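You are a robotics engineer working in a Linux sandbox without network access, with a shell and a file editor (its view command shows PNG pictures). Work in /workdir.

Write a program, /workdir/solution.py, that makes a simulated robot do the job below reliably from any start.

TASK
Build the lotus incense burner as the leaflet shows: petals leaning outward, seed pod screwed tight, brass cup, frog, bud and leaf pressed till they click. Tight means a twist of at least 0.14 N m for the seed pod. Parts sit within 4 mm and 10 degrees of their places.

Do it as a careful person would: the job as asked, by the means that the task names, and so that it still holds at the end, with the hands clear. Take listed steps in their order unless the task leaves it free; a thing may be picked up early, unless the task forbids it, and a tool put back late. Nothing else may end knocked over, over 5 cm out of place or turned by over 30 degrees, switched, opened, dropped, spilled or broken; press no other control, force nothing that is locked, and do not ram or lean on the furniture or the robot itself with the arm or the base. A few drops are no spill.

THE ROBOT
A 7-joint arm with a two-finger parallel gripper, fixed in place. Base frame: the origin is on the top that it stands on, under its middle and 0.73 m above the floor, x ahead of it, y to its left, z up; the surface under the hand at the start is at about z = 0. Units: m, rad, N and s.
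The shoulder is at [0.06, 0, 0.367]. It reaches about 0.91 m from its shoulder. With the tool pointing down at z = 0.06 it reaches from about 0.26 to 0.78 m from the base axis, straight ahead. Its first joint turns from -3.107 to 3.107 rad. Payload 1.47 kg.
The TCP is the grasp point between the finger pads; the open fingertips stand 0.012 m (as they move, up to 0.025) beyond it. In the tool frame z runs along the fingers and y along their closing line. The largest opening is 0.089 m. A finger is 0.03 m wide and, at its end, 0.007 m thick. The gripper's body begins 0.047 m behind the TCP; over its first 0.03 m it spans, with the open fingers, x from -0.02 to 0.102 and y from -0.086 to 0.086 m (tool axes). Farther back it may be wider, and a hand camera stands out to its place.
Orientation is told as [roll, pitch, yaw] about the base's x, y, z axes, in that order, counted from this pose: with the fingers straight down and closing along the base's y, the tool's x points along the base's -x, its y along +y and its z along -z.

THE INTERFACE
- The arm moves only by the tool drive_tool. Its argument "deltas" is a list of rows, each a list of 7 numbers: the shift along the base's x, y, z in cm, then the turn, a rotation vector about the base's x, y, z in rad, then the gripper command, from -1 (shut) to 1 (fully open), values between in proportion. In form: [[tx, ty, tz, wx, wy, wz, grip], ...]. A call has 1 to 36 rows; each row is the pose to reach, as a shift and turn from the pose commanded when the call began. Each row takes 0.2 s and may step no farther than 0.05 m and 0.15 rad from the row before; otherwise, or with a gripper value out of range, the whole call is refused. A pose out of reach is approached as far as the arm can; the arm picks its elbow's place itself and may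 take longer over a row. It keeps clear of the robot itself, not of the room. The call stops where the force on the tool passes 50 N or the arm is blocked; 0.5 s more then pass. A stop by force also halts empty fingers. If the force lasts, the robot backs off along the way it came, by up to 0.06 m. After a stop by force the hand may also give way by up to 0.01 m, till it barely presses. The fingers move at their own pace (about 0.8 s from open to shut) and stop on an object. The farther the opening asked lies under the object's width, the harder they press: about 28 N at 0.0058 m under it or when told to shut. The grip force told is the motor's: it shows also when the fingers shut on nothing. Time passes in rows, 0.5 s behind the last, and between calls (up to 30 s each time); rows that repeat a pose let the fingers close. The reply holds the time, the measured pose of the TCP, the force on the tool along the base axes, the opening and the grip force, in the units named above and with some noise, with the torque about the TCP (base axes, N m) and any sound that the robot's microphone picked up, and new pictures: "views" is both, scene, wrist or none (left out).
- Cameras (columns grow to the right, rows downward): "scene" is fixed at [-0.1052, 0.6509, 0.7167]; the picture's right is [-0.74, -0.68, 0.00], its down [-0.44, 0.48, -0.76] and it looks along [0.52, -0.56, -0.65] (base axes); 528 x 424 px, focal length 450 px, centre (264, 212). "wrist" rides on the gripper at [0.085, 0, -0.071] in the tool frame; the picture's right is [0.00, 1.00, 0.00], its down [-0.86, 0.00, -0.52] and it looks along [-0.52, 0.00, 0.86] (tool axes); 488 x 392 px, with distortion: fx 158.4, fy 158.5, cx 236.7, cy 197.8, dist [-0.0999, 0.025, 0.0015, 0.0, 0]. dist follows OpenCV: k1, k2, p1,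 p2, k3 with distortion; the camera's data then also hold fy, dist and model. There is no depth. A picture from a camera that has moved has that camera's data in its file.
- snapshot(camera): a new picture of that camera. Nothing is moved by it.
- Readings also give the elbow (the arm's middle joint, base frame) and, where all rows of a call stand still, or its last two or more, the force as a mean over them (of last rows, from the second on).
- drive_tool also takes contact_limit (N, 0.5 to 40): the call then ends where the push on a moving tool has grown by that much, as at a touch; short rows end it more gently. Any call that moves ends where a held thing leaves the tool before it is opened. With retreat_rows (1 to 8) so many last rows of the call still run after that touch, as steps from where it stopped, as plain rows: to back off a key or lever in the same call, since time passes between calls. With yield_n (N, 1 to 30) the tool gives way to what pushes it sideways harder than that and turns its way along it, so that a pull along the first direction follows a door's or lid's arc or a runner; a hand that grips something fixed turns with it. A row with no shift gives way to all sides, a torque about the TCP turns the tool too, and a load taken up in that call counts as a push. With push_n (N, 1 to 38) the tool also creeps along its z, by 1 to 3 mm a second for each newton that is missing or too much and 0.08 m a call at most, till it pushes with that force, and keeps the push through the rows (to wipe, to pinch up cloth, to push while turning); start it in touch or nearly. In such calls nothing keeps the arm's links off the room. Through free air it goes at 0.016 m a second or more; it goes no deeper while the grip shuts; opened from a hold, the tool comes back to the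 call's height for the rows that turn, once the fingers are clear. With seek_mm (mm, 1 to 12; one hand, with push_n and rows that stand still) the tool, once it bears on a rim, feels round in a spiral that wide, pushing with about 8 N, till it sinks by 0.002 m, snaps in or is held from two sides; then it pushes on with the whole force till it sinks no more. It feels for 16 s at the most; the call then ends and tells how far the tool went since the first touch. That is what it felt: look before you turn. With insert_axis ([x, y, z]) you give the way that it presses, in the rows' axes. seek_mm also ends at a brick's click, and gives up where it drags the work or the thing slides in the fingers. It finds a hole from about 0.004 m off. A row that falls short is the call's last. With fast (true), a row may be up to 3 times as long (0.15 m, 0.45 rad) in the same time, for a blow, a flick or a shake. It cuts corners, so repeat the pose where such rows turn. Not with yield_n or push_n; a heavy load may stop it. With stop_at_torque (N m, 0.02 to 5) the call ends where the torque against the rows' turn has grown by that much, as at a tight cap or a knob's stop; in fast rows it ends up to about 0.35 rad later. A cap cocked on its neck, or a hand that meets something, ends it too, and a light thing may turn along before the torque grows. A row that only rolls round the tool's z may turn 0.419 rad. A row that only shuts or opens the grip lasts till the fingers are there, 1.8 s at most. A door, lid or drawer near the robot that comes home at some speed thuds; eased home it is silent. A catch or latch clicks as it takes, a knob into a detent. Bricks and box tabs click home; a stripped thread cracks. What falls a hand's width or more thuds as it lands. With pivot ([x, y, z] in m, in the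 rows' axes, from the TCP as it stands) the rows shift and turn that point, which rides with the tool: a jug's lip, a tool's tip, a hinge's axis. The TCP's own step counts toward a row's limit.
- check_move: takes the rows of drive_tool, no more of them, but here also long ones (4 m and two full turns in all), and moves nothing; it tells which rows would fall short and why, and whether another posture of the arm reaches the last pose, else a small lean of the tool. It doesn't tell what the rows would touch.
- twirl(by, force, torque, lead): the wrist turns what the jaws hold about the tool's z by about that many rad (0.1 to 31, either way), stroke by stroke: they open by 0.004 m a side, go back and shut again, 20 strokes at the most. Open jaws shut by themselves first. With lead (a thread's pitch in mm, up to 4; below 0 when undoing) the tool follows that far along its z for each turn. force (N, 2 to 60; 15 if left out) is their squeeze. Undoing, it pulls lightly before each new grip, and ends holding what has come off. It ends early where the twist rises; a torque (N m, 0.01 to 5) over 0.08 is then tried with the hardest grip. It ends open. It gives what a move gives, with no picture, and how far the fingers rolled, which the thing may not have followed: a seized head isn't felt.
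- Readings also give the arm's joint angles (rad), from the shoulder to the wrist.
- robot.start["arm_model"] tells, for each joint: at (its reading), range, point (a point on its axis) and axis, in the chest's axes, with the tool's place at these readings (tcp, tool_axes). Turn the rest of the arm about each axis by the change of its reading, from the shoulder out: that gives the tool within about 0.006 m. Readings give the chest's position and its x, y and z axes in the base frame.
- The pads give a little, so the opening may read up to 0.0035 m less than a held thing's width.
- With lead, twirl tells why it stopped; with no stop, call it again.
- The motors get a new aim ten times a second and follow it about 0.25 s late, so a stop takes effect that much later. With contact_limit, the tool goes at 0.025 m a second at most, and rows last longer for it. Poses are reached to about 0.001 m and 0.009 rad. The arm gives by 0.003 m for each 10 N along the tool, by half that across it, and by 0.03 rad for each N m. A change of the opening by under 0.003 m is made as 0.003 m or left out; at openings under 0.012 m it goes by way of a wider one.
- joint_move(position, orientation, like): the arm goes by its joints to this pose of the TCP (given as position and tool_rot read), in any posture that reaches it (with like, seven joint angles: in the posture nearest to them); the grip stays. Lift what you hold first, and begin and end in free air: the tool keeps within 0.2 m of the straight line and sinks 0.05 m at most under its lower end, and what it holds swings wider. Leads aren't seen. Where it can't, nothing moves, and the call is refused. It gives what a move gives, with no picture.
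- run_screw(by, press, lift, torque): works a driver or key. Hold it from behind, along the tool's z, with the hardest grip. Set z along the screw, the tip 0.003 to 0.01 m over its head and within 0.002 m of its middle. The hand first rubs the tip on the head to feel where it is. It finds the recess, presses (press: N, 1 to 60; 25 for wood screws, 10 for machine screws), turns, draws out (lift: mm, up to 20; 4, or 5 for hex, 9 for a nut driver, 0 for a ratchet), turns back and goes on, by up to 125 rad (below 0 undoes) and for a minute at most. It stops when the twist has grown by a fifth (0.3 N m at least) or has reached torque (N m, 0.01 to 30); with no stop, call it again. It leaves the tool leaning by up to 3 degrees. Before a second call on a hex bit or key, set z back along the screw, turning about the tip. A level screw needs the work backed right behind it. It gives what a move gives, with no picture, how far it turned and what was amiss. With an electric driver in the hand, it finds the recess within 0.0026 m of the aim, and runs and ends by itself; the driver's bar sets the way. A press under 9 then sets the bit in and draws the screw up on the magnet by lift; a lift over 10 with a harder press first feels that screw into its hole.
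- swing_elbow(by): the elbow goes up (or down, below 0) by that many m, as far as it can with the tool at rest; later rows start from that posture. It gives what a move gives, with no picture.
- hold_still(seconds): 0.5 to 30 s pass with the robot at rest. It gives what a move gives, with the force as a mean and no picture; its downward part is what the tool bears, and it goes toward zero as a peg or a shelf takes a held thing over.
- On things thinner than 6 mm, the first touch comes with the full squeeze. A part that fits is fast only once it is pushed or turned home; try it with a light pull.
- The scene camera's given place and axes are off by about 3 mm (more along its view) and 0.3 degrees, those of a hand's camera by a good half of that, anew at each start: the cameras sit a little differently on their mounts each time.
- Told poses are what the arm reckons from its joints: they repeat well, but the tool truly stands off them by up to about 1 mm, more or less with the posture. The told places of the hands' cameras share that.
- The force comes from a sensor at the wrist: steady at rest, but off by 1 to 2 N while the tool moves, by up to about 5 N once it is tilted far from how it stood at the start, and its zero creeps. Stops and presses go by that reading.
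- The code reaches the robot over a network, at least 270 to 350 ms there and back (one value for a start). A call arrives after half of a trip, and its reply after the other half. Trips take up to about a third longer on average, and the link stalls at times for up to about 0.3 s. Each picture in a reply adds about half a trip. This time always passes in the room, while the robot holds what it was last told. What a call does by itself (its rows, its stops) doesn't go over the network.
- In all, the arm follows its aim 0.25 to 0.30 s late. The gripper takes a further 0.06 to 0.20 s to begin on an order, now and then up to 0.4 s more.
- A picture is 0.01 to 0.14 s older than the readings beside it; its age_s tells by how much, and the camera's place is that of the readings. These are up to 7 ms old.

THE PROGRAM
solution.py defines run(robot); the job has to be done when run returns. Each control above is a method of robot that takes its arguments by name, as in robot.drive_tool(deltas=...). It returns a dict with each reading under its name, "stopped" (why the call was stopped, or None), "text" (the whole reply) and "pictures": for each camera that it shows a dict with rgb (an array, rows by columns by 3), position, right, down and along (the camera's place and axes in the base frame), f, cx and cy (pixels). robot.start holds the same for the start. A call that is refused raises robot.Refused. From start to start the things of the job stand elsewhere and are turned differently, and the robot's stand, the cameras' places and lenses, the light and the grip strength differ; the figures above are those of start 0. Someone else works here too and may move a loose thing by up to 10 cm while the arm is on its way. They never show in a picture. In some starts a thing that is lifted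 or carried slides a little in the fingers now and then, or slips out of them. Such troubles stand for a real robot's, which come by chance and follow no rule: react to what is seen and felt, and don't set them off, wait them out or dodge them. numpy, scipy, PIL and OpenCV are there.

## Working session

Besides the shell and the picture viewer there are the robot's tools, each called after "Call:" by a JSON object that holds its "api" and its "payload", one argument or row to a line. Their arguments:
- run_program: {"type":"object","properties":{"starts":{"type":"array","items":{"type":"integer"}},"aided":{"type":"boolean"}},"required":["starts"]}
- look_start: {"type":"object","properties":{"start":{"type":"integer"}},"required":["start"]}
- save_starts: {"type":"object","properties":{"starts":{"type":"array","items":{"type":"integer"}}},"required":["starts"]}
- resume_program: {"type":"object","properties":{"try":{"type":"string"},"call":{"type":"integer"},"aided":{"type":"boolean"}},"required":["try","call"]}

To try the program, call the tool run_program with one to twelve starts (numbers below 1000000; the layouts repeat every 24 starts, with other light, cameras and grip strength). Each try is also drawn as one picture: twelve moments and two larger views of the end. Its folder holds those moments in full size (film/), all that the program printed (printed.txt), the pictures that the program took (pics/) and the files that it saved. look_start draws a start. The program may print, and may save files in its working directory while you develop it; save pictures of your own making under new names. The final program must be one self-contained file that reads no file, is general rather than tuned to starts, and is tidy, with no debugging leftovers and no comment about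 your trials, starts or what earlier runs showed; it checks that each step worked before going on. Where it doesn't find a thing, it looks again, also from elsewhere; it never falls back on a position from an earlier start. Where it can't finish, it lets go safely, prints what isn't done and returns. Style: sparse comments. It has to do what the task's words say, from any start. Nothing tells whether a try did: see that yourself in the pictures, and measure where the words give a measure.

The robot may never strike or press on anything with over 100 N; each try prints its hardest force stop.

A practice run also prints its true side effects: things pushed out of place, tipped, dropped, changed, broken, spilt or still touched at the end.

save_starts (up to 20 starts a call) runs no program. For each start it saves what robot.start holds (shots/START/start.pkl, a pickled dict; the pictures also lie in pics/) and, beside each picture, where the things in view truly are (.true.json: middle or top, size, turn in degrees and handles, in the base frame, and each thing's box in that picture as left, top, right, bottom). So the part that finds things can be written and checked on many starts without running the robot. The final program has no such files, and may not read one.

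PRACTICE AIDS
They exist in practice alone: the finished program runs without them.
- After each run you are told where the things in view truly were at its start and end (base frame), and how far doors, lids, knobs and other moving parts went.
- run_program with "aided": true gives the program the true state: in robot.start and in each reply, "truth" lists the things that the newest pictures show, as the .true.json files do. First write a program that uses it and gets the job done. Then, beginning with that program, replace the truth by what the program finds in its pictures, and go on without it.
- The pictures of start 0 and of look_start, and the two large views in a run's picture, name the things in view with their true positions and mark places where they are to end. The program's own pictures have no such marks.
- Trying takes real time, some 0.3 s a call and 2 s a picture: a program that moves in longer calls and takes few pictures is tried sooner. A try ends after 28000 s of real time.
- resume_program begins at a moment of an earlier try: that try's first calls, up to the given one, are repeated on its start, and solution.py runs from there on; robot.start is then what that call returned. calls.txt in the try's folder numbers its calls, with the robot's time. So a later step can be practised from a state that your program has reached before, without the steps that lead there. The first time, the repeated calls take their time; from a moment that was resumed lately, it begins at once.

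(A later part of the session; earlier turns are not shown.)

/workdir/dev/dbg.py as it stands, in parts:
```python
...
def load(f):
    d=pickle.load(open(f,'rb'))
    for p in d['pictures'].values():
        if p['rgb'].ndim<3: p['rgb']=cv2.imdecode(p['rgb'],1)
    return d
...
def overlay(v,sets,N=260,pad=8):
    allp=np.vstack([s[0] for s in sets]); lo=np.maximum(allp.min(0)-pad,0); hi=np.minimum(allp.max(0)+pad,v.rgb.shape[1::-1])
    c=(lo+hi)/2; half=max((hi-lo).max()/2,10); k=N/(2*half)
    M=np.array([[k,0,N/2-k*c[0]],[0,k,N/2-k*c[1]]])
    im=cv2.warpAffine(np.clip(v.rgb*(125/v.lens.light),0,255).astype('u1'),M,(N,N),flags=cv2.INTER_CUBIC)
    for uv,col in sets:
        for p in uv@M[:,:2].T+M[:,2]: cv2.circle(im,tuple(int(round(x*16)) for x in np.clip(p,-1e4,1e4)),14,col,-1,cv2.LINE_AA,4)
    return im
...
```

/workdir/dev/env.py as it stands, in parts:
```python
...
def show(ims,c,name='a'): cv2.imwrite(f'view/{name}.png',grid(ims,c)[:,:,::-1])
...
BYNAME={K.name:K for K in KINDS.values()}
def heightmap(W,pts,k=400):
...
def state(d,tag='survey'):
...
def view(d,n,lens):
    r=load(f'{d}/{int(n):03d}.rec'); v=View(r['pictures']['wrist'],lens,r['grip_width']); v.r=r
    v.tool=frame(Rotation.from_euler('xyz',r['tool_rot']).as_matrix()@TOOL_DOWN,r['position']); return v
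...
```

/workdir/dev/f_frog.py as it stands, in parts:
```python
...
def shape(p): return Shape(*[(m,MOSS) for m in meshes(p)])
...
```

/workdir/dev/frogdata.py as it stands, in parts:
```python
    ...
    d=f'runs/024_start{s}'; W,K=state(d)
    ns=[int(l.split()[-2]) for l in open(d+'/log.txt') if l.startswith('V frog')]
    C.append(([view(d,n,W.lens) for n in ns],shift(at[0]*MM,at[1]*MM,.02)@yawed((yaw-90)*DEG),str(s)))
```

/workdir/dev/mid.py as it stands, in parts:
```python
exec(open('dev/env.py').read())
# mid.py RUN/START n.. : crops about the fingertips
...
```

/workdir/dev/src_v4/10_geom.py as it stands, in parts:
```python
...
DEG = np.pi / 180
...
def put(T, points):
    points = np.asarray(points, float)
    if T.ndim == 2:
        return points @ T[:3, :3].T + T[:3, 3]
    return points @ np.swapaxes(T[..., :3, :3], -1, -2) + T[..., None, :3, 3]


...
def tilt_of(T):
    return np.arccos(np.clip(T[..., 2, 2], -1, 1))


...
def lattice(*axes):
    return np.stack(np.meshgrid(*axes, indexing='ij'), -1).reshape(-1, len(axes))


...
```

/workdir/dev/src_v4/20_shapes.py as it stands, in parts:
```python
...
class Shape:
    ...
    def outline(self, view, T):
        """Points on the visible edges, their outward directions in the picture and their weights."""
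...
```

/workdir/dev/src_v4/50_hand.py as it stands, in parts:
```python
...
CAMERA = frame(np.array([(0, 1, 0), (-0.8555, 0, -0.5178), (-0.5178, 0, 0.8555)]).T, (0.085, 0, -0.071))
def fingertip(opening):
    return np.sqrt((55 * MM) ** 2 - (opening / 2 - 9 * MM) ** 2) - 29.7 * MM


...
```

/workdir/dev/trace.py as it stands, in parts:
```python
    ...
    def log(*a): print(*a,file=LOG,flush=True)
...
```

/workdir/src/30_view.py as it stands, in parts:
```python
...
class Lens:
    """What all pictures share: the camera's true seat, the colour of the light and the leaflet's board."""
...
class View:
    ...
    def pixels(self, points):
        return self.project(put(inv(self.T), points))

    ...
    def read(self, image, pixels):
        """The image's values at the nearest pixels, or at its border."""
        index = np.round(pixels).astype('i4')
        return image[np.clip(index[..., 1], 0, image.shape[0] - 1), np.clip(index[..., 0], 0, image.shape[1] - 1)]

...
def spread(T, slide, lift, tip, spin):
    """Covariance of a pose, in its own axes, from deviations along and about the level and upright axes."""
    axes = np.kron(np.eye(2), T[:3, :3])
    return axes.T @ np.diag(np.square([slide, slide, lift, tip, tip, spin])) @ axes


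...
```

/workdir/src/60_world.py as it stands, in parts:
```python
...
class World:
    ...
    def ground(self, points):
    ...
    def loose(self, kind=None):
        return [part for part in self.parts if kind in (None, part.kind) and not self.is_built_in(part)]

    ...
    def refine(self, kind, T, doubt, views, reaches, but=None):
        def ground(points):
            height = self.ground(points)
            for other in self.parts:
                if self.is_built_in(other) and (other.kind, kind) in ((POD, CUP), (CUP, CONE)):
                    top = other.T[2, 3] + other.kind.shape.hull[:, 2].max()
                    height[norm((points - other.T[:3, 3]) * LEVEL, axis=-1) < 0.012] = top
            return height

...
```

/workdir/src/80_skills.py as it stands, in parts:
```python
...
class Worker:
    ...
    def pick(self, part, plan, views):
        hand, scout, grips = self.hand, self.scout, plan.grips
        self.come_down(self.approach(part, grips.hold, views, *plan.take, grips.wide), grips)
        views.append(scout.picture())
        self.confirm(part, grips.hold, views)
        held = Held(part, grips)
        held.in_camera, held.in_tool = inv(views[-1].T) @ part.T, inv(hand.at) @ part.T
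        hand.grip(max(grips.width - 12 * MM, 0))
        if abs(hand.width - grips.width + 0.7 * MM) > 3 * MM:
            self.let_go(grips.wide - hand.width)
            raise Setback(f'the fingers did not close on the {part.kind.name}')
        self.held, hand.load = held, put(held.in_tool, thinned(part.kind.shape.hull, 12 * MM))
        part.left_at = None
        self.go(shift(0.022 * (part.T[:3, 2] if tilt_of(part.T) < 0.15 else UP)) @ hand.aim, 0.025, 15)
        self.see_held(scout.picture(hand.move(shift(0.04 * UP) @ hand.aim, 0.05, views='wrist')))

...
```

View /workdir/view/a.png

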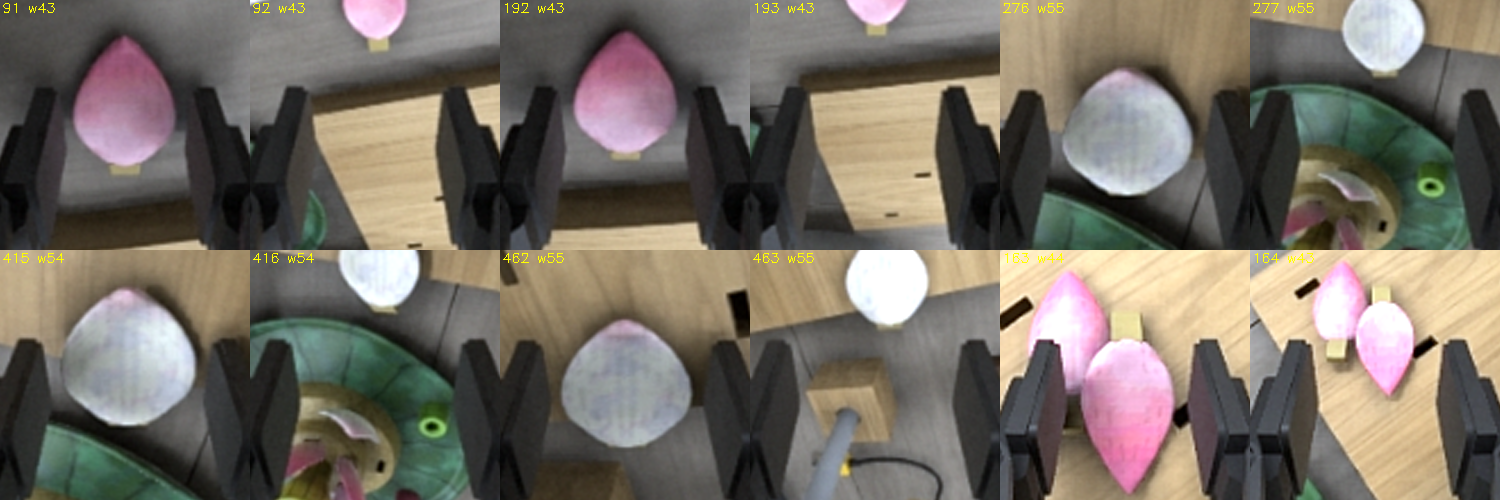

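```bash
cd /workdir && export OMP_NUM_THREADS=1 && cat > /tmp/a.py <<'EOF'
exec(open('dev/env.py').read())
import re
for s in (49,51,52,53):
  d=f'runs/025_start{s}'; L=open(d+'/log.txt').read().split('\n')
  for i,l in enumerate(L):
    m=re.match(r'#(\d+) c\d+ t\d+ (\w+ petal) (-?\d+),(-?\d+),(-?\d+) t(\d+)',l)
    if not m or int(m[6])<20: continue
    n=int(m[1]); nxt=[x for x in L[i+1:i+6] if 'held' in x or 'not close' in x or x.startswith('#')]
    if not nxt or nxt[0].startswith('#') or 'tab' in L[i+1]: continue
    W,K=state(d,f'{n:03d}'); k=BYNAME[m[2]]; p=min(W.loose(k),key=lambda p:norm(p.T[:3,3]*1000-np.array(m.groups()[2:5],float)))
    V=[view(d,j,W.lens) for j in range(n-2,n+3)]
    T=W.refine(k,p.T,spread(p.T,.003,.003,.1,.1),V,(3,2,1.5),p).T; P=put(T,k.shape.points); low=(P[:,2]-W.ground(P)).min()
    h=put(inv(V[-1].tool)@T,k.hold); hc=put(CAMERA@W.lens.correction@inv(V[-1].T)@T,k.hold)
    print(s,n,m[2][:2],f't{tilt_of(T)/DEG:.0f} low {low*1000:.1f}',L[i+1].split('lean')[1][:22],'|',np.round(h*1000,1),f'depth {(fingertip(k.holds[0][1])-h[2])*1000:.1f} holdz {put(T,k.hold)[2]*1000:.1f}',nxt[0].split()[2] if 'held' in nxt[0] else 'MISS')
EOF
python /tmp/a.py
```

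```text
49 66 pi t69 low -0.7  9 9 pad -7,0,22  in 6 | [-6.8  0.  21.3] depth 3.4 holdz 6.9 w33.5
49 78 pi t68 low -0.4  45 24 pad -11,0,20  i | [-11.3   0.3  19.6] depth 5.1 holdz 7.9 w33.5
49 105 pi t69 low -1.5  45 24 pad -11,-0,20   | [-11.7   0.4  20.4] depth 4.3 holdz 6.2 w33.9
49 125 pi t70 low 0.0  45 24 pad 11,-0,20  o | [10.7 -0.2 19.7] depth 5.0 holdz 27.4 w33.5
49 149 pi t69 low -0.2  3 3 pad 11,0,21  in 1 | [10.9 -0.1 20.5] depth 4.2 holdz 7.2 w33.1
49 161 pi t71 low -0.6  47 24 pad -11,0,22  i | [-13.8   0.3  23.9] depth 0.8 holdz 26.9 MISS
49 180 pi t68 low -0.5  35 36 pad 7,-0,22  ou | [ 7.2  0.2 22. ] depth 2.8 holdz 27.5 w34.3
51 63 pi t69 low -0.9  3 72 pad -4,-0,22  ou | [-4.6  0.1 22.6] depth 2.1 holdz 6.7 w34.4
51 89 pi t69 low -0.4  3 66 pad -0,0,22  out | [ 0.5 -0.3 22.2] depth 2.5 holdz 7.1 MISS
51 95 pi t70 low -0.4  45 24 pad -11,0,19  i | [-11.3  -0.   19.4] depth 5.3 holdz 6.9 w34.0
51 118 pi t69 low -0.4  4 66 pad 0,0,20  out  | [-0.5 -0.4 19.7] depth 5.0 holdz 7.3 w33.3
51 166 pi t53 low -0.0  25 78 pad 0,-0,22  ou | [-0.3 -0.  21.2] depth 3.5 holdz 15.8 w33.7
51 190 pi t69 low -0.5  9 60 pad 4,-0,22  out | [ 4.1 -0.  23. ] depth 1.7 holdz 7.0 MISS
51 208 pi t69 low -0.8  21 48 pad 4,-0,22  ou | [ 3.7 -0.1 21.7] depth 3.1 holdz 6.9 w33.7
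51 248 wh t51 low -0.7  15 36 pad 7,-0,18  ou | [ 7.   0.1 17.9] depth 5.6 holdz 10.9 w44.8
51 274 wh t46 low -0.9  13 48 pad -10,-0,21   | [-10.1   0.2  20.6] depth 2.9 holdz 29.8 MISS
51 280 wh t51 low -0.6  8 42 pad 4,0,18  out  | [ 4.1  0.  17.9] depth 5.7 holdz 11.2 w44.8
51 413 wh t46 low -1.2  13 48 pad 0,0,20  out | [ 0.2  0.5 21.4] depth 2.2 holdz 29.5 MISS
51 421 wh t51 low 0.1  27 24 pad -11,0,18  i | [-10.5   0.4  17.5] depth 6.1 holdz 11.8 w45.1
51 460 wh t45 low -1.2  13 48 pad -11,0,21  o | [-10.9  -0.1  20.5] depth 3.0 holdz 29.4 MISS
51 474 wh t46 low -0.9  20 8 pad 0,0,19  in 8 | [ 0.3 -1.2 25. ] depth -1.4 holdz 29.7 MISS
51 482 wh t46 low -1.1  13 4 pad -0,-0,20  in | [ 0.  -0.5 21.5] depth 2.1 holdz 29.6 MISS
51 490 wh t46 low -1.1  14 48 pad 0,0,20  out | [-0.1  0.4 21.6] depth 2.0 holdz 29.6 MISS
51 498 wh t45 low -1.1  12 48 pad -7,0,21  ou | [-7.1  0.1 21.5] depth 2.1 holdz 29.5 MISS
51 506 wh t46 low -0.9  13 48 pad 0,0,20  out | [-0.3  0.3 21.2] depth 2.4 holdz 29.8 MISS
51 526 wh t45 low -1.2  13 48 pad -10,0,21  o | [-9.9 -0.2 20.8] depth 2.8 holdz 29.5 MISS
51 540 wh t45 low -1.0  12 48 pad -7,0,21  ou | [-7.  -0.1 21.3] depth 2.3 holdz 29.7 MISS
51 548 wh t46 low -1.1  13 4 pad -0,0,20  in  | [-0.6  0.3 21.3] depth 2.3 holdz 29.6 MISS
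52 73 pi t69 low 0.2  9 9 pad -7,-0,20  in  | [-7.4 -0.  19.7] depth 5.1 holdz 7.6 w33.3
52 85 pi t69 low -1.1  51 18 pad -11,-0,19   | [-11.5   0.   18.9] depth 5.9 holdz 6.7 w33.9
52 109 pi t69 low 0.0  3 3 pad -4,0,20  in 1 | [-4.3  0.6 19.6] depth 5.2 holdz 7.5 w33.3
52 121 pi t69 low -1.1  51 18 pad -11,0,19  i | [-11.7   0.1  18.9] depth 5.8 holdz 6.8 w33.9
52 145 pi t69 low -0.3  46 24 pad -11,-0,19   | [-10.5   0.2  18.8] depth 5.9 holdz 7.6 w33.9
52 222 pi t68 low -0.9  45 24 pad -11,0,20  i | [-10.7   0.1  19.6] depth 5.1 holdz 7.3 w33.9
53 50 pi t69 low -0.5  9 60 pad -0,0,20  out | [ 0.2 -0.1 20.2] depth 4.5 holdz 7.1 w33.1
53 167 pi t69 low -0.9  44 24 pad -11,0,20  i | [-11.5   0.   19.9] depth 4.8 holdz 27.1 w33.5
53 213 pi t69 low -0.5  21 21 pad 7,-0,22  in | [ 6.5  0.2 21.7] depth 3.0 holdz 7.1 w34.1
53 227 pi t69 low 0.2  52 18 pad -11,-0,19   | [-11.    0.   18.4] depth 6.3 holdz 27.8 w34.1
53 267 pi t68 low -1.0  27 42 pad 4,-0,22  ou | [ 4.2 -0.2 22.5] depth 2.2 holdz 27.4 w34.5
```

```bash
cd /workdir && export OMP_NUM_THREADS=1 && cat > /tmp/a.py <<'EOF'
exec(open('dev/env.py').read())
ims=[]
for s,t in ((48,'end'),(49,'end'),(50,'end'),(51,'324'),(52,'end'),(53,'end')):
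    W,K=state(f'runs/025_start{s}',t); ims.append(heightmap(W,K.points,480))
show(ims,2)
EOF
python /tmp/a.py; awk '/^#328 /{f=1} f' runs/025_start51/log.txt | head -16 | cut -c1-100;  awk '/^#192 /{f=1} f' runs/025_start49/log.txt | head -18 | cut -c1-100; awk '/^#50 /{f=1} f' runs/025_start53/log.txt | head -18 | cut -c1-100
```

```text
#328 c753 t1833 white petal 273,304,21 t2 y-177 m0.68 v2
  plan 0.1 dish 225,93,27 t0 y145 lean 16 18 pad 11,0,19  in 0s
  held #331 w45.1 s0.85 11.1,-0.5,20.1 1,1,-0
   #332 h79.8 -0.2,-0.8 r -1.3,0.0,-0.1 s82 f85 F 0,-0,-1 
   #333 h34.2 1.4,0.3 r 0.2,-1.0,-0.1 s89 f69 F 0,-0,-1 
   #334 h16.8 0.7,-0.7 r -0.5,0.5,0.1 s83 f65 F 0,-0,-1 
   #335 h12.3 -0.9,0.6 r 0.2,0.6,0.0 s0 f66 F 0,-0,-1 L3
   #336 h15.6 -1.0,0.5 r 0.0,0.7,0.1 s75 f66 F -0,0,-1 
   #337 h9.7 1.1,0.2 r 0.4,-0.1,0.1 s74 f66 F -0,0,-1 L3
   #338 h9.8 1.0,0.4 r 0.3,-0.0,0.1 s78 f64 F 0,1,-1 L5
   #339 h5.4 -1.6,0.0 r 0.1,9.7,0.6 s0 f68 F -0,0,-1 L9
   #340 h5.4 -1.6,0.1 r 0.2,9.5,0.5 s0 f71 F -0,0,-2 L9
   #341 h16.1 -2.6,0.2 r -0.1,10.2,0.7 s73 f64 F 0,0,-1 
   #342 h14.4 -0.6,-0.4 r 0.3,-0.2,-0.6 s0 f63 F 0,-1,-1 L3
   #343 h16.4 -0.1,-0.9 r 0.4,0.1,-0.6 s98 f57 F 1,-1,-1 
   #344 h13.6 -0.5,-0.0 r 0.0,-0.6,-0.1 s0 f63 F 0,-0,-1 L3
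#192 c479 t1154 pink petal -18,-269,20 t3 y135 m0.94 v2
  plan 4.0 dish 330,-110,41 t0 y-5 lean 15 18 pad -11,-0,21  out 2s
  held #195 w33.9 s0.94 -11.0,0.1,19.5 1,0,0
! #195 c490 advance the robot refuses (it found no way there; nothing moved)
  replan 5.6 rack -18,-269,19 t0 y135 lean None 16 pad -12,1,19  out 3s
   #197 h79.1 0.0,-0.5 r -0.2,-0.0,-0.3 s61 f93 F 0,-1,-1 
   #198 h35.6 0.1,-0.2 r -0.2,0.1,-0.3 s67 f86 F 0,-1,-1 
   #199 h16.9 -0.3,0.9 r 0.2,0.7,0.3 s59 f89 F 0,-1,-1 
   #200 h10.2 0.0,0.5 r 0.2,-0.8,0.4 s59 f89 F 1,-1,-0 L3
   #201 h10.2 -0.1,0.6 r 0.3,-0.7,0.4 s61 f88 F 1,-1,0 L5
   #202 h16.3 -0.5,-0.3 r 0.1,0.0,0.4 s56 f91 F 0,-1,-1 
   #203 h12.3 1.4,0.8 r 0.3,-0.7,-0.2 s60 f85 F 0,-1,-1 L3
   #204 h15.8 1.3,-0.4 r 0.1,-1.6,0.2 s65 f88 F 0,-1,-1 
   #205 h10.2 -0.1,1.1 r -0.1,0.3,-0.5 s58 f91 F 0,-1,-0 L3
   #206 h10.2 -0.2,1.2 r -0.1,0.4,-0.5 s58 f90 F 0,-0,-0 L5
   #207 h15.4 1.5,1.0 r -0.3,-1.1,-0.2 s60 f89 F 1,-1,-1 
   #208 h11.7 -0.7,-1.2 r -0.4,0.9,0.2 s66 f91 F 0,-1,-0 L3
   #209 h11.4 -0.4,-1.3 r -0.5,1.1,0.3 s63 f88 F 0,-0,-0 L5
#50 c127 t340 pink petal 320,-239,6 t69 y-18 m0.87 v2
  plan 4.9 rack 227,-16,20 t0 y-180 lean 9 60 pad -0,0,20  out 2s
  held #53 w33.1 s0.94 0.5,0.3,20.1 0,-1,-1
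   #54 h80.9 0.5,-1.2 r 0.3,1.6,0.5 s87 f96 F -0,-0,-1 
   #55 h34.5 -0.4,0.6 r -0.1,0.3,-0.2 s84 f93 F -0,-1,-1 
   #56 h17.2 0.3,-1.2 r -0.5,-0.6,-0.2 s80 f93 F -0,-0,-1 
   #57 h10.7 0.1,0.1 r 0.5,-0.4,0.1 s62 f95 F -0,-0,-0 L3
   #58 h10.7 -0.2,0.4 r 0.8,0.2,0.2 s81 f95 F -1,-1,-1 L5
   #59 h15.6 0.0,0.3 r 0.7,-0.2,0.3 s82 f93 F -0,-0,-2 
   #60 h10.3 0.3,0.3 r 0.3,-0.1,-0.2 s55 f93 F -1,-0,-0 L3
   #61 h10.3 0.7,0.0 r -0.1,-0.5,-0.2 s56 f92 F -1,-0,-0 L5
   #62 h16.2 -0.2,-0.1 r 0.3,0.1,-0.2 s59 f93 F -0,-1,-1 
   #63 h10.3 0.4,0.0 r -0.4,-0.5,0.3 s59 f93 F -0,-1,-1 L3
   #64 h10.3 0.3,0.3 r -0.0,-0.3,0.3 s62 f92 F -0,-1,-1 L5
   #65 h15.9 0.3,-0.6 r -0.3,-0.1,0.5 s60 f90 F -0,-0,-1 
   #66 h10.1 0.2,0.2 r 0.5,0.1,-0.2 s83 f92 F -0,-0,-1 L3
   #67 h10.1 0.4,0.2 r 0.5,-0.1,-0.1 s64 f92 F -0,-0,-0 L5
   #68 h16.4 -0.2,-0.0 r 0.4,0.2,-0.3 s81 f94 F -0,-0,-2 
```

View /workdir/view/a.png

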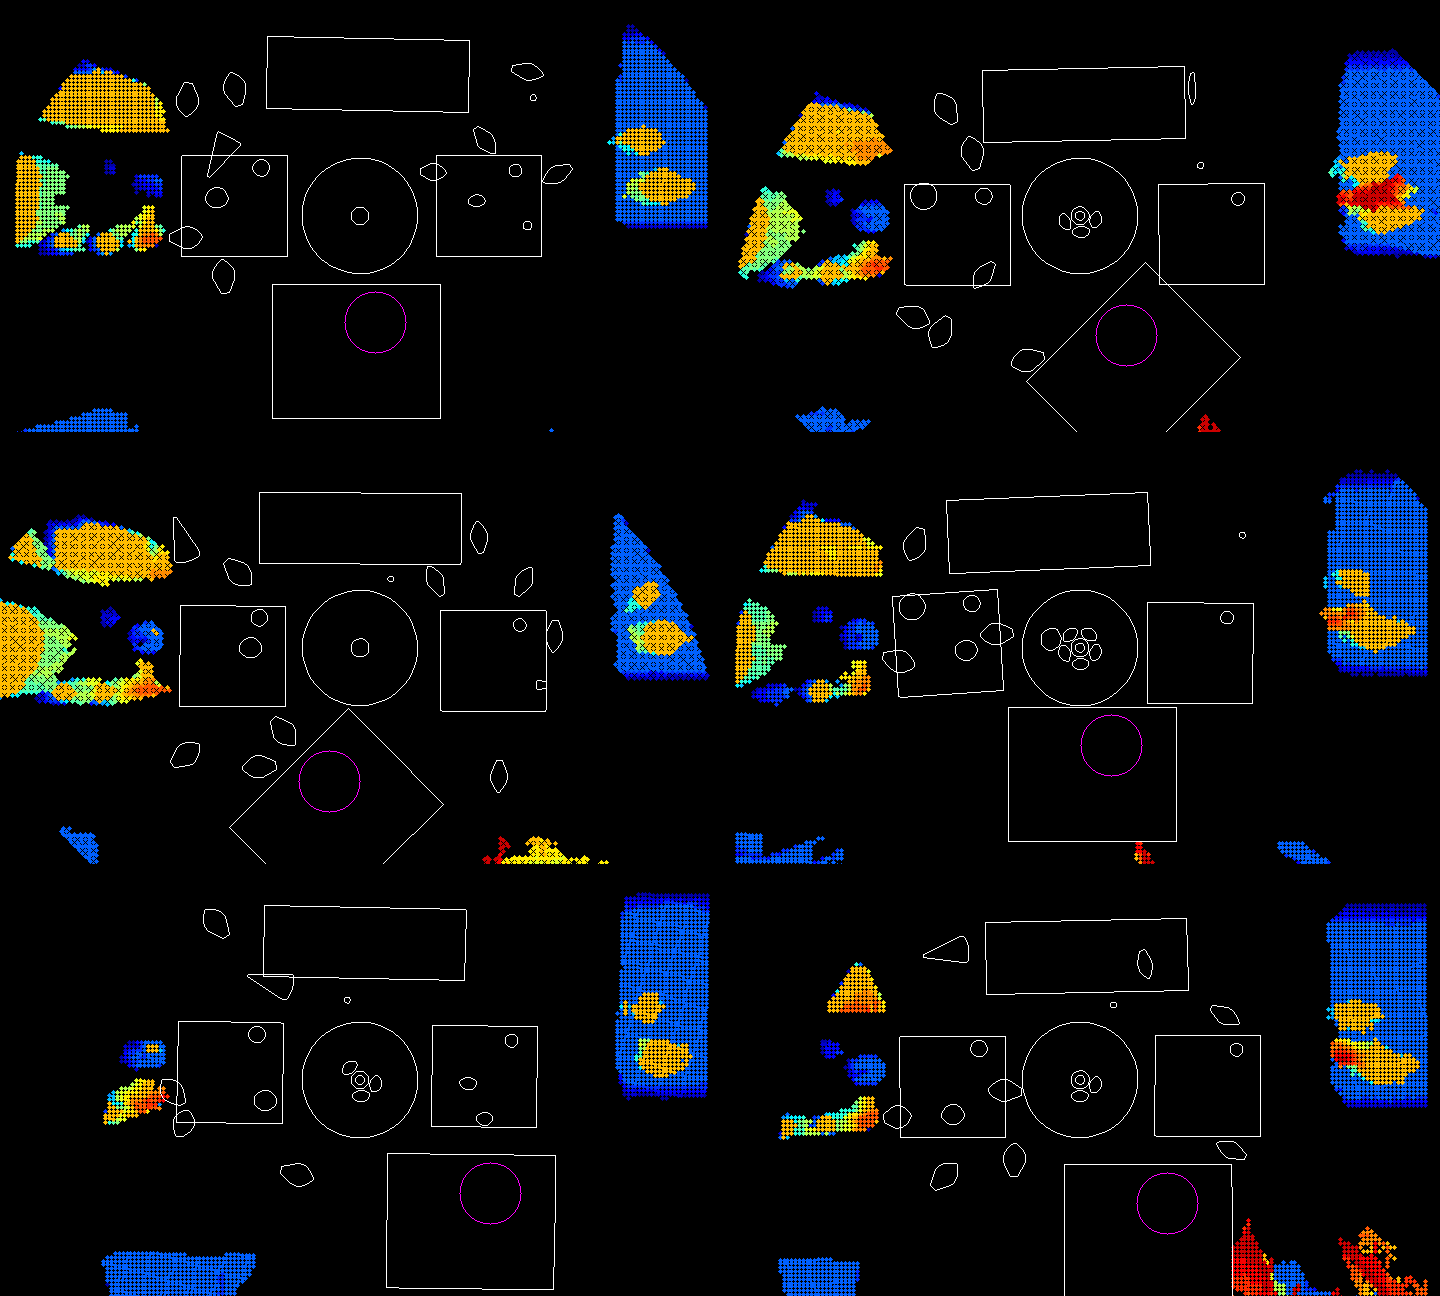

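```bash
cd /workdir && export OMP_NUM_THREADS=1 && cat > dev/obs.py <<'EOF'
exec(open('dev/env.py').read())
# usage: obs.py RUN n.. : zoom on the held part with its fitted outline (red) and the site's opening (cyan)
ims=[]
for a in sys.argv[1:]:
    if not a.isdigit(): d=glob.glob('runs/'+a.replace('/','_start'))[0]; O=pickle.load(open(d+'/obs.pkl','rb')); continue
    n=int(a); r=load(f'{d}/{n:03d}.rec'); L=Lens(); L.light,L.correction=r['light'],r['corr']; v=view(d,n,L)
    name,T,S=O[n][:3]; sh=BYNAME[name].shape; P=sh.outline(v,T)[0][::2]; w=.008 if 'white' in name else .006
    im=overlay(v,[(v.pixels(put(T,P)),(255,0,0)),(v.pixels(put(S,lattice((-.003,.003),(-w,w),[0]))),(0,255,255))],int(os.environ.get('N',240)),int(os.environ.get('PAD',22))); cv2.putText(im,a,(2,12),0,.45,(255,255,0),1); ims.append(im)
show(ims,min(len(ims),int(os.environ.get('C',6))))
EOF
C=4 N=370 PAD=10 python dev/obs.py 025/49 197 199 200 205 025/53 55 56 57 60 025/51 334 335 338 339
```

```text
(no output)
```

View /workdir/view/a.png

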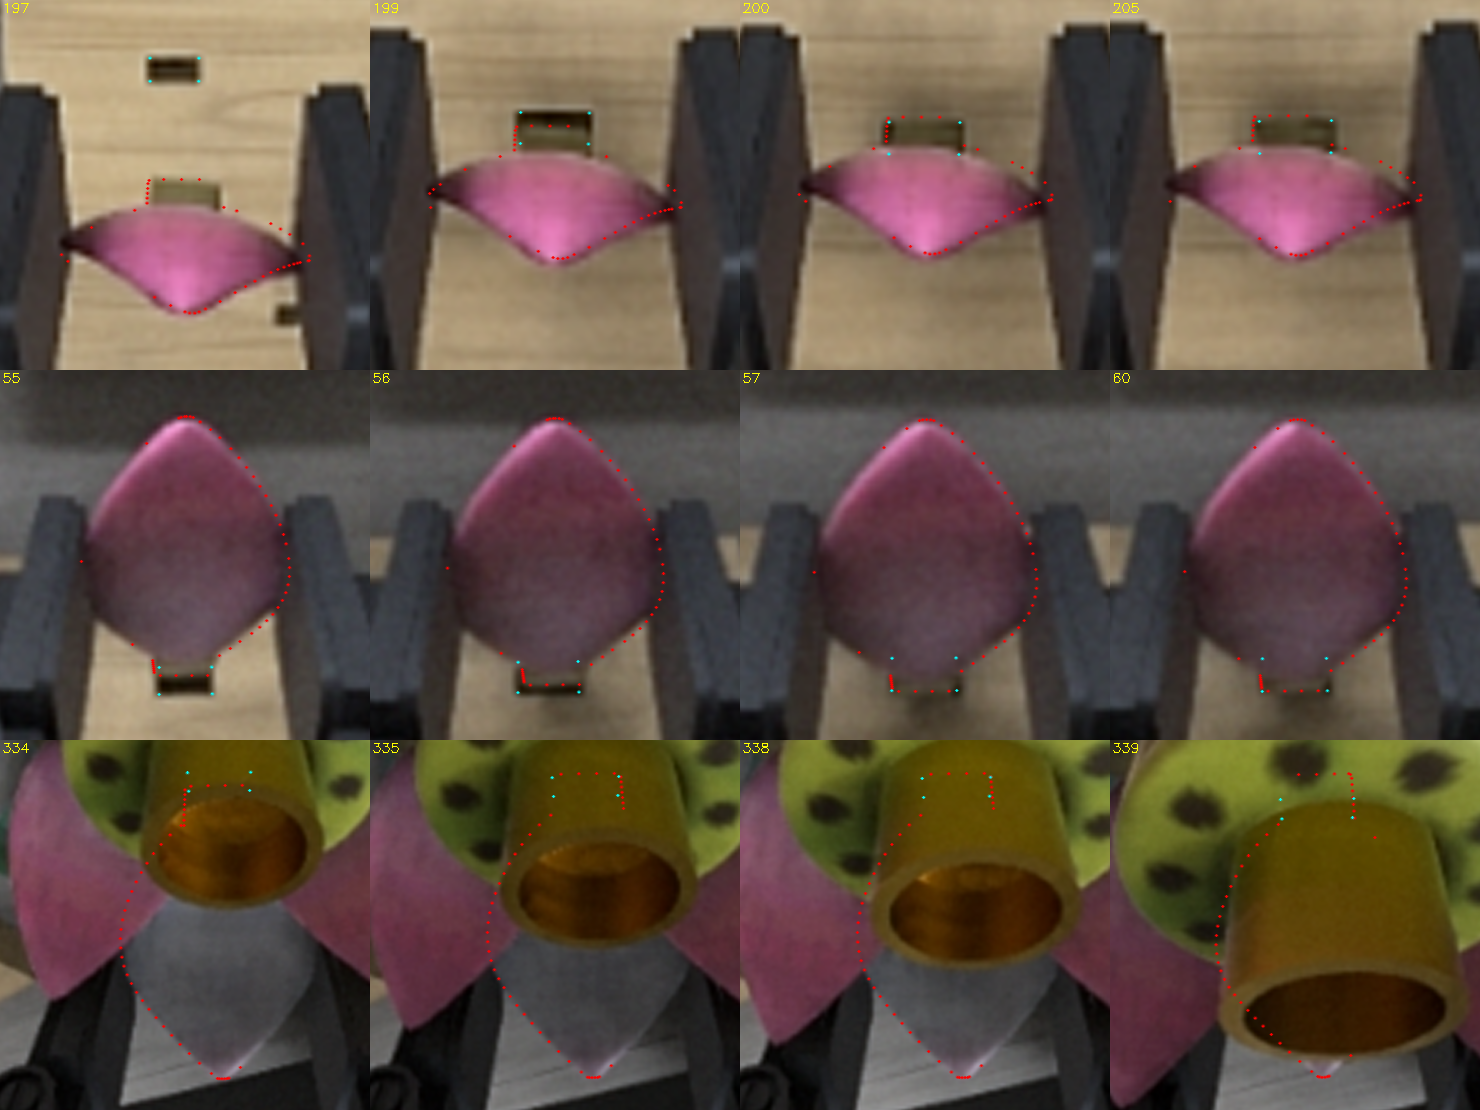

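```bash
cd /workdir && for s in 49 51 52 53; do awk '/TICK seed/{f=1} /TICK brass/{f=0} f' runs/025_start$s/log.txt | grep -A8 "down #" | cut -c1-110; done; awk '/^#50 /{f=1} f' runs/025_start53/log.txt | grep -m16 " L3" | cut -c1-40 | paste - -; for s in 30 31 33 34; do grep -A5 "down #" runs/019_start$s/log.txt | grep -v "rolled\|TICK\|^#\|plan\|--" | cut -c1-90 | head -24; done
```

```text
  down #51 lean 0 part 0.5,0.5,-0.1 r 0.3,2.0,-0.2
    press 3 306.1,-108.4,96.4 F -0,0,1
    press 14 306.3,-108.7,96.4 F 1,0,1
     heard: snap
    press 26 306.5,-108.7,95.3 F -0,0,2
  down #48 lean 0 part 0.2,-0.0,-2.1 r -0.1,3.5,0.1
    press 3 264.9,67.0,96.7 F -1,0,1
     heard: snap
    press 14 264.9,66.9,95.5 F -1,-0,1
  down #57 lean 0 part 0.8,-0.1,-2.0 r 2.6,1.4,0.2
    press 3 293.9,274.9,96.6 F 0,0,1
    press 14 294.0,275.2,96.5 F -0,-0,2
     heard: snap
    press 26 293.8,274.7,95.5 F -0,0,2
  down #47 lean 0 part -0.2,0.0,-2.0 r -1.6,2.4,-0.1
    press 3 318.4,181.7,96.7 F 0,0,1
    press 14 318.7,181.8,96.6 F -0,-0,2
     heard: snap
    press 26 318.3,182.0,95.6 F -0,-1,2
   #57 h10.7 0.1,0.1 r 0.5,-0.4,0.1 s62 	   #60 h10.3 0.3,0.3 r 0.3,-0.1,-0.2 s55
   #63 h10.3 0.4,0.0 r -0.4,-0.5,0.3 s59	   #66 h10.1 0.2,0.2 r 0.5,0.1,-0.2 s83 
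   #69 h10.1 0.4,0.1 r -0.2,-0.3,-0.1 s5	   #72 h10.2 0.3,0.1 r -0.2,-0.2,0.3 s80
   #75 h10.1 0.3,-1.1 r -0.4,-0.0,-0.0 s	   #79 h10.9 0.2,0.4 r 0.3,-0.6,-0.2 s63
   #82 h12.4 1.7,-0.5 r 0.2,-0.2,-0.2 s5	   #84 h12.5 -2.2,-0.6 r -0.2,-0.2,-0.1 
   #86 h12.3 0.8,1.6 r -0.2,0.1,-0.1 s61	   #88 h10.0 0.3,-1.1 r 0.1,-0.6,-0.1 s5
   #91 h12.5 -1.6,0.5 r 0.6,-0.0,0.4 s48	   #93 h12.0 2.7,-0.2 r -0.2,-0.2,-0.2 s
   #96 h12.1 -1.3,-1.3 r -0.3,-0.3,0.1 s	   #99 h12.2 -1.1,1.9 r 0.3,0.4,-0.2 s60
  down #29 lean 0 part -1.0,1.2,4.7 r 0.3,1.4,-156.6
  down #70 lean 0 part 0.2,1.4,1.3 r 2.1,-1.9,-38.7
    press 3 282.0,-174.7,96.4 F 0,0,0
    press 14 282.6,-174.8,96.4 F -0,0,1
     heard: snap
    press 26 281.9,-174.6,95.3 F -1,1,2
  down #86 lean 10 part 0.3,-1.3,1.0 r 0.1,-3.5,-5.0
    press 3 276.0,-90.4,41.9 F 0,-0,0
    press 14 276.5,-90.4,41.7 F 0,0,2
     heard: snap
    press 26 276.6,-90.7,40.6 F -0,0,3
  down #114 lean 0 part -0.7,1.6,-1.5 r 0.6,0.4,-61.3
    press 3 234.2,-256.1,134.0 F -0,0,0
     heard: snap
    press 14 236.8,-259.7,133.3 F -1,0,0
  down #187 lean 0 part -2.1,7.9,1.1 r 6.3,2.7,-19.8
    press 3 342.1,-245.7,102.2 F -0,-0,0
    press 14 352.9,-245.8,103.6 F -0,0,-0
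     heard: snap
    press 26 353.7,-247.1,101.2 F 1,0,1
  down #28 lean 0 part -0.1,-0.6,5.1 r -0.9,-1.4,-97.8
  down #45 lean 0 part 1.1,0.8,0.4 r 3.1,0.8,-0.3
    press 3 288.1,197.4,96.6 F 0,0,1
    press 14 288.4,197.5,96.6 F -0,0,2
     heard: snap
    press 26 288.3,197.1,95.4 F -1,-0,2
  down #127 lean 0 part 0.1,-0.5,2.5 r 0.2,-4.1,-5.3
    press 3 200.6,196.4,44.1 F 0,0,-0
    press 14 200.6,196.3,43.9 F -0,1,3
     heard: snap
    press 26 200.4,196.3,42.7 F -1,0,2
  down #143 lean 0 part 0.7,0.6,0.4 r 0.2,-0.3,-104.4
    press 3 362.7,143.2,134.4 F 0,0,0
     heard: snap
    press 14 366.1,144.8,133.1 F -0,-0,1
  down #159 lean 0 part -2.4,1.2,1.2 r 0.9,0.9,20.5
    press 3 361.4,252.6,102.7 F 0,0,1
    press 14 362.0,253.9,102.4 F 1,0,1
     heard: snap
    press 26 361.2,253.3,101.2 F 0,-0,1
  down #29 lean 0 part -0.2,0.7,4.5 r -0.2,-0.9,-103.4
  down #28 lean 0 part -0.3,-0.3,5.1 r -0.5,0.5,-20.2
  down #44 lean 0 part 1.3,0.6,0.3 r -2.4,-4.1,118.3
    press 3 338.6,181.1,96.7 F -0,0,1
    press 14 339.5,181.8,96.4 F -1,0,2
     heard: snap
    press 26 339.3,181.4,95.2 F -1,-1,2
  down #72 lean 0 part 0.2,-0.5,1.7 r -2.2,-2.9,-4.3
    press 3 251.9,173.9,42.8 F -0,0,5
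    press 14 252.1,174.2,42.8 F 0,-0,1
     heard: snap
    press 26 252.7,173.4,41.2 F -0,-0,3
  down #88 lean 0 part 0.4,-0.1,-0.1 r 0.1,0.1,-78.5
    press 3 418.7,131.7,134.0 F 0,0,1
     heard: snap
    press 14 422.7,133.6,133.1 F 0,-0,1
```

```bash
cd /workdir; wc -l src/*.py; cat dev/build.sh
```

```text
   100 src/10_geom.py
   116 src/20_shapes.py
   107 src/25_parts.py
   304 src/30_view.py
    84 src/40_chain.py
   259 src/50_hand.py
   270 src/60_world.py
    54 src/65_clutter.py
   263 src/70_plan.py
   155 src/75_scout.py
   249 src/80_skills.py
   164 src/90_run.py
  2125 total
#!/bin/bash
# no arg: final program; "t": traced program; other args: traced + tails
cd /workdir
if [ -z "$1" ]; then cat src/*.py > solution.py; else shift; cat src/*.py dev/dbg.py dev/trace.py "$@" > solution.py; fi
python -m py_compile solution.py && rm -rf __pycache__
```

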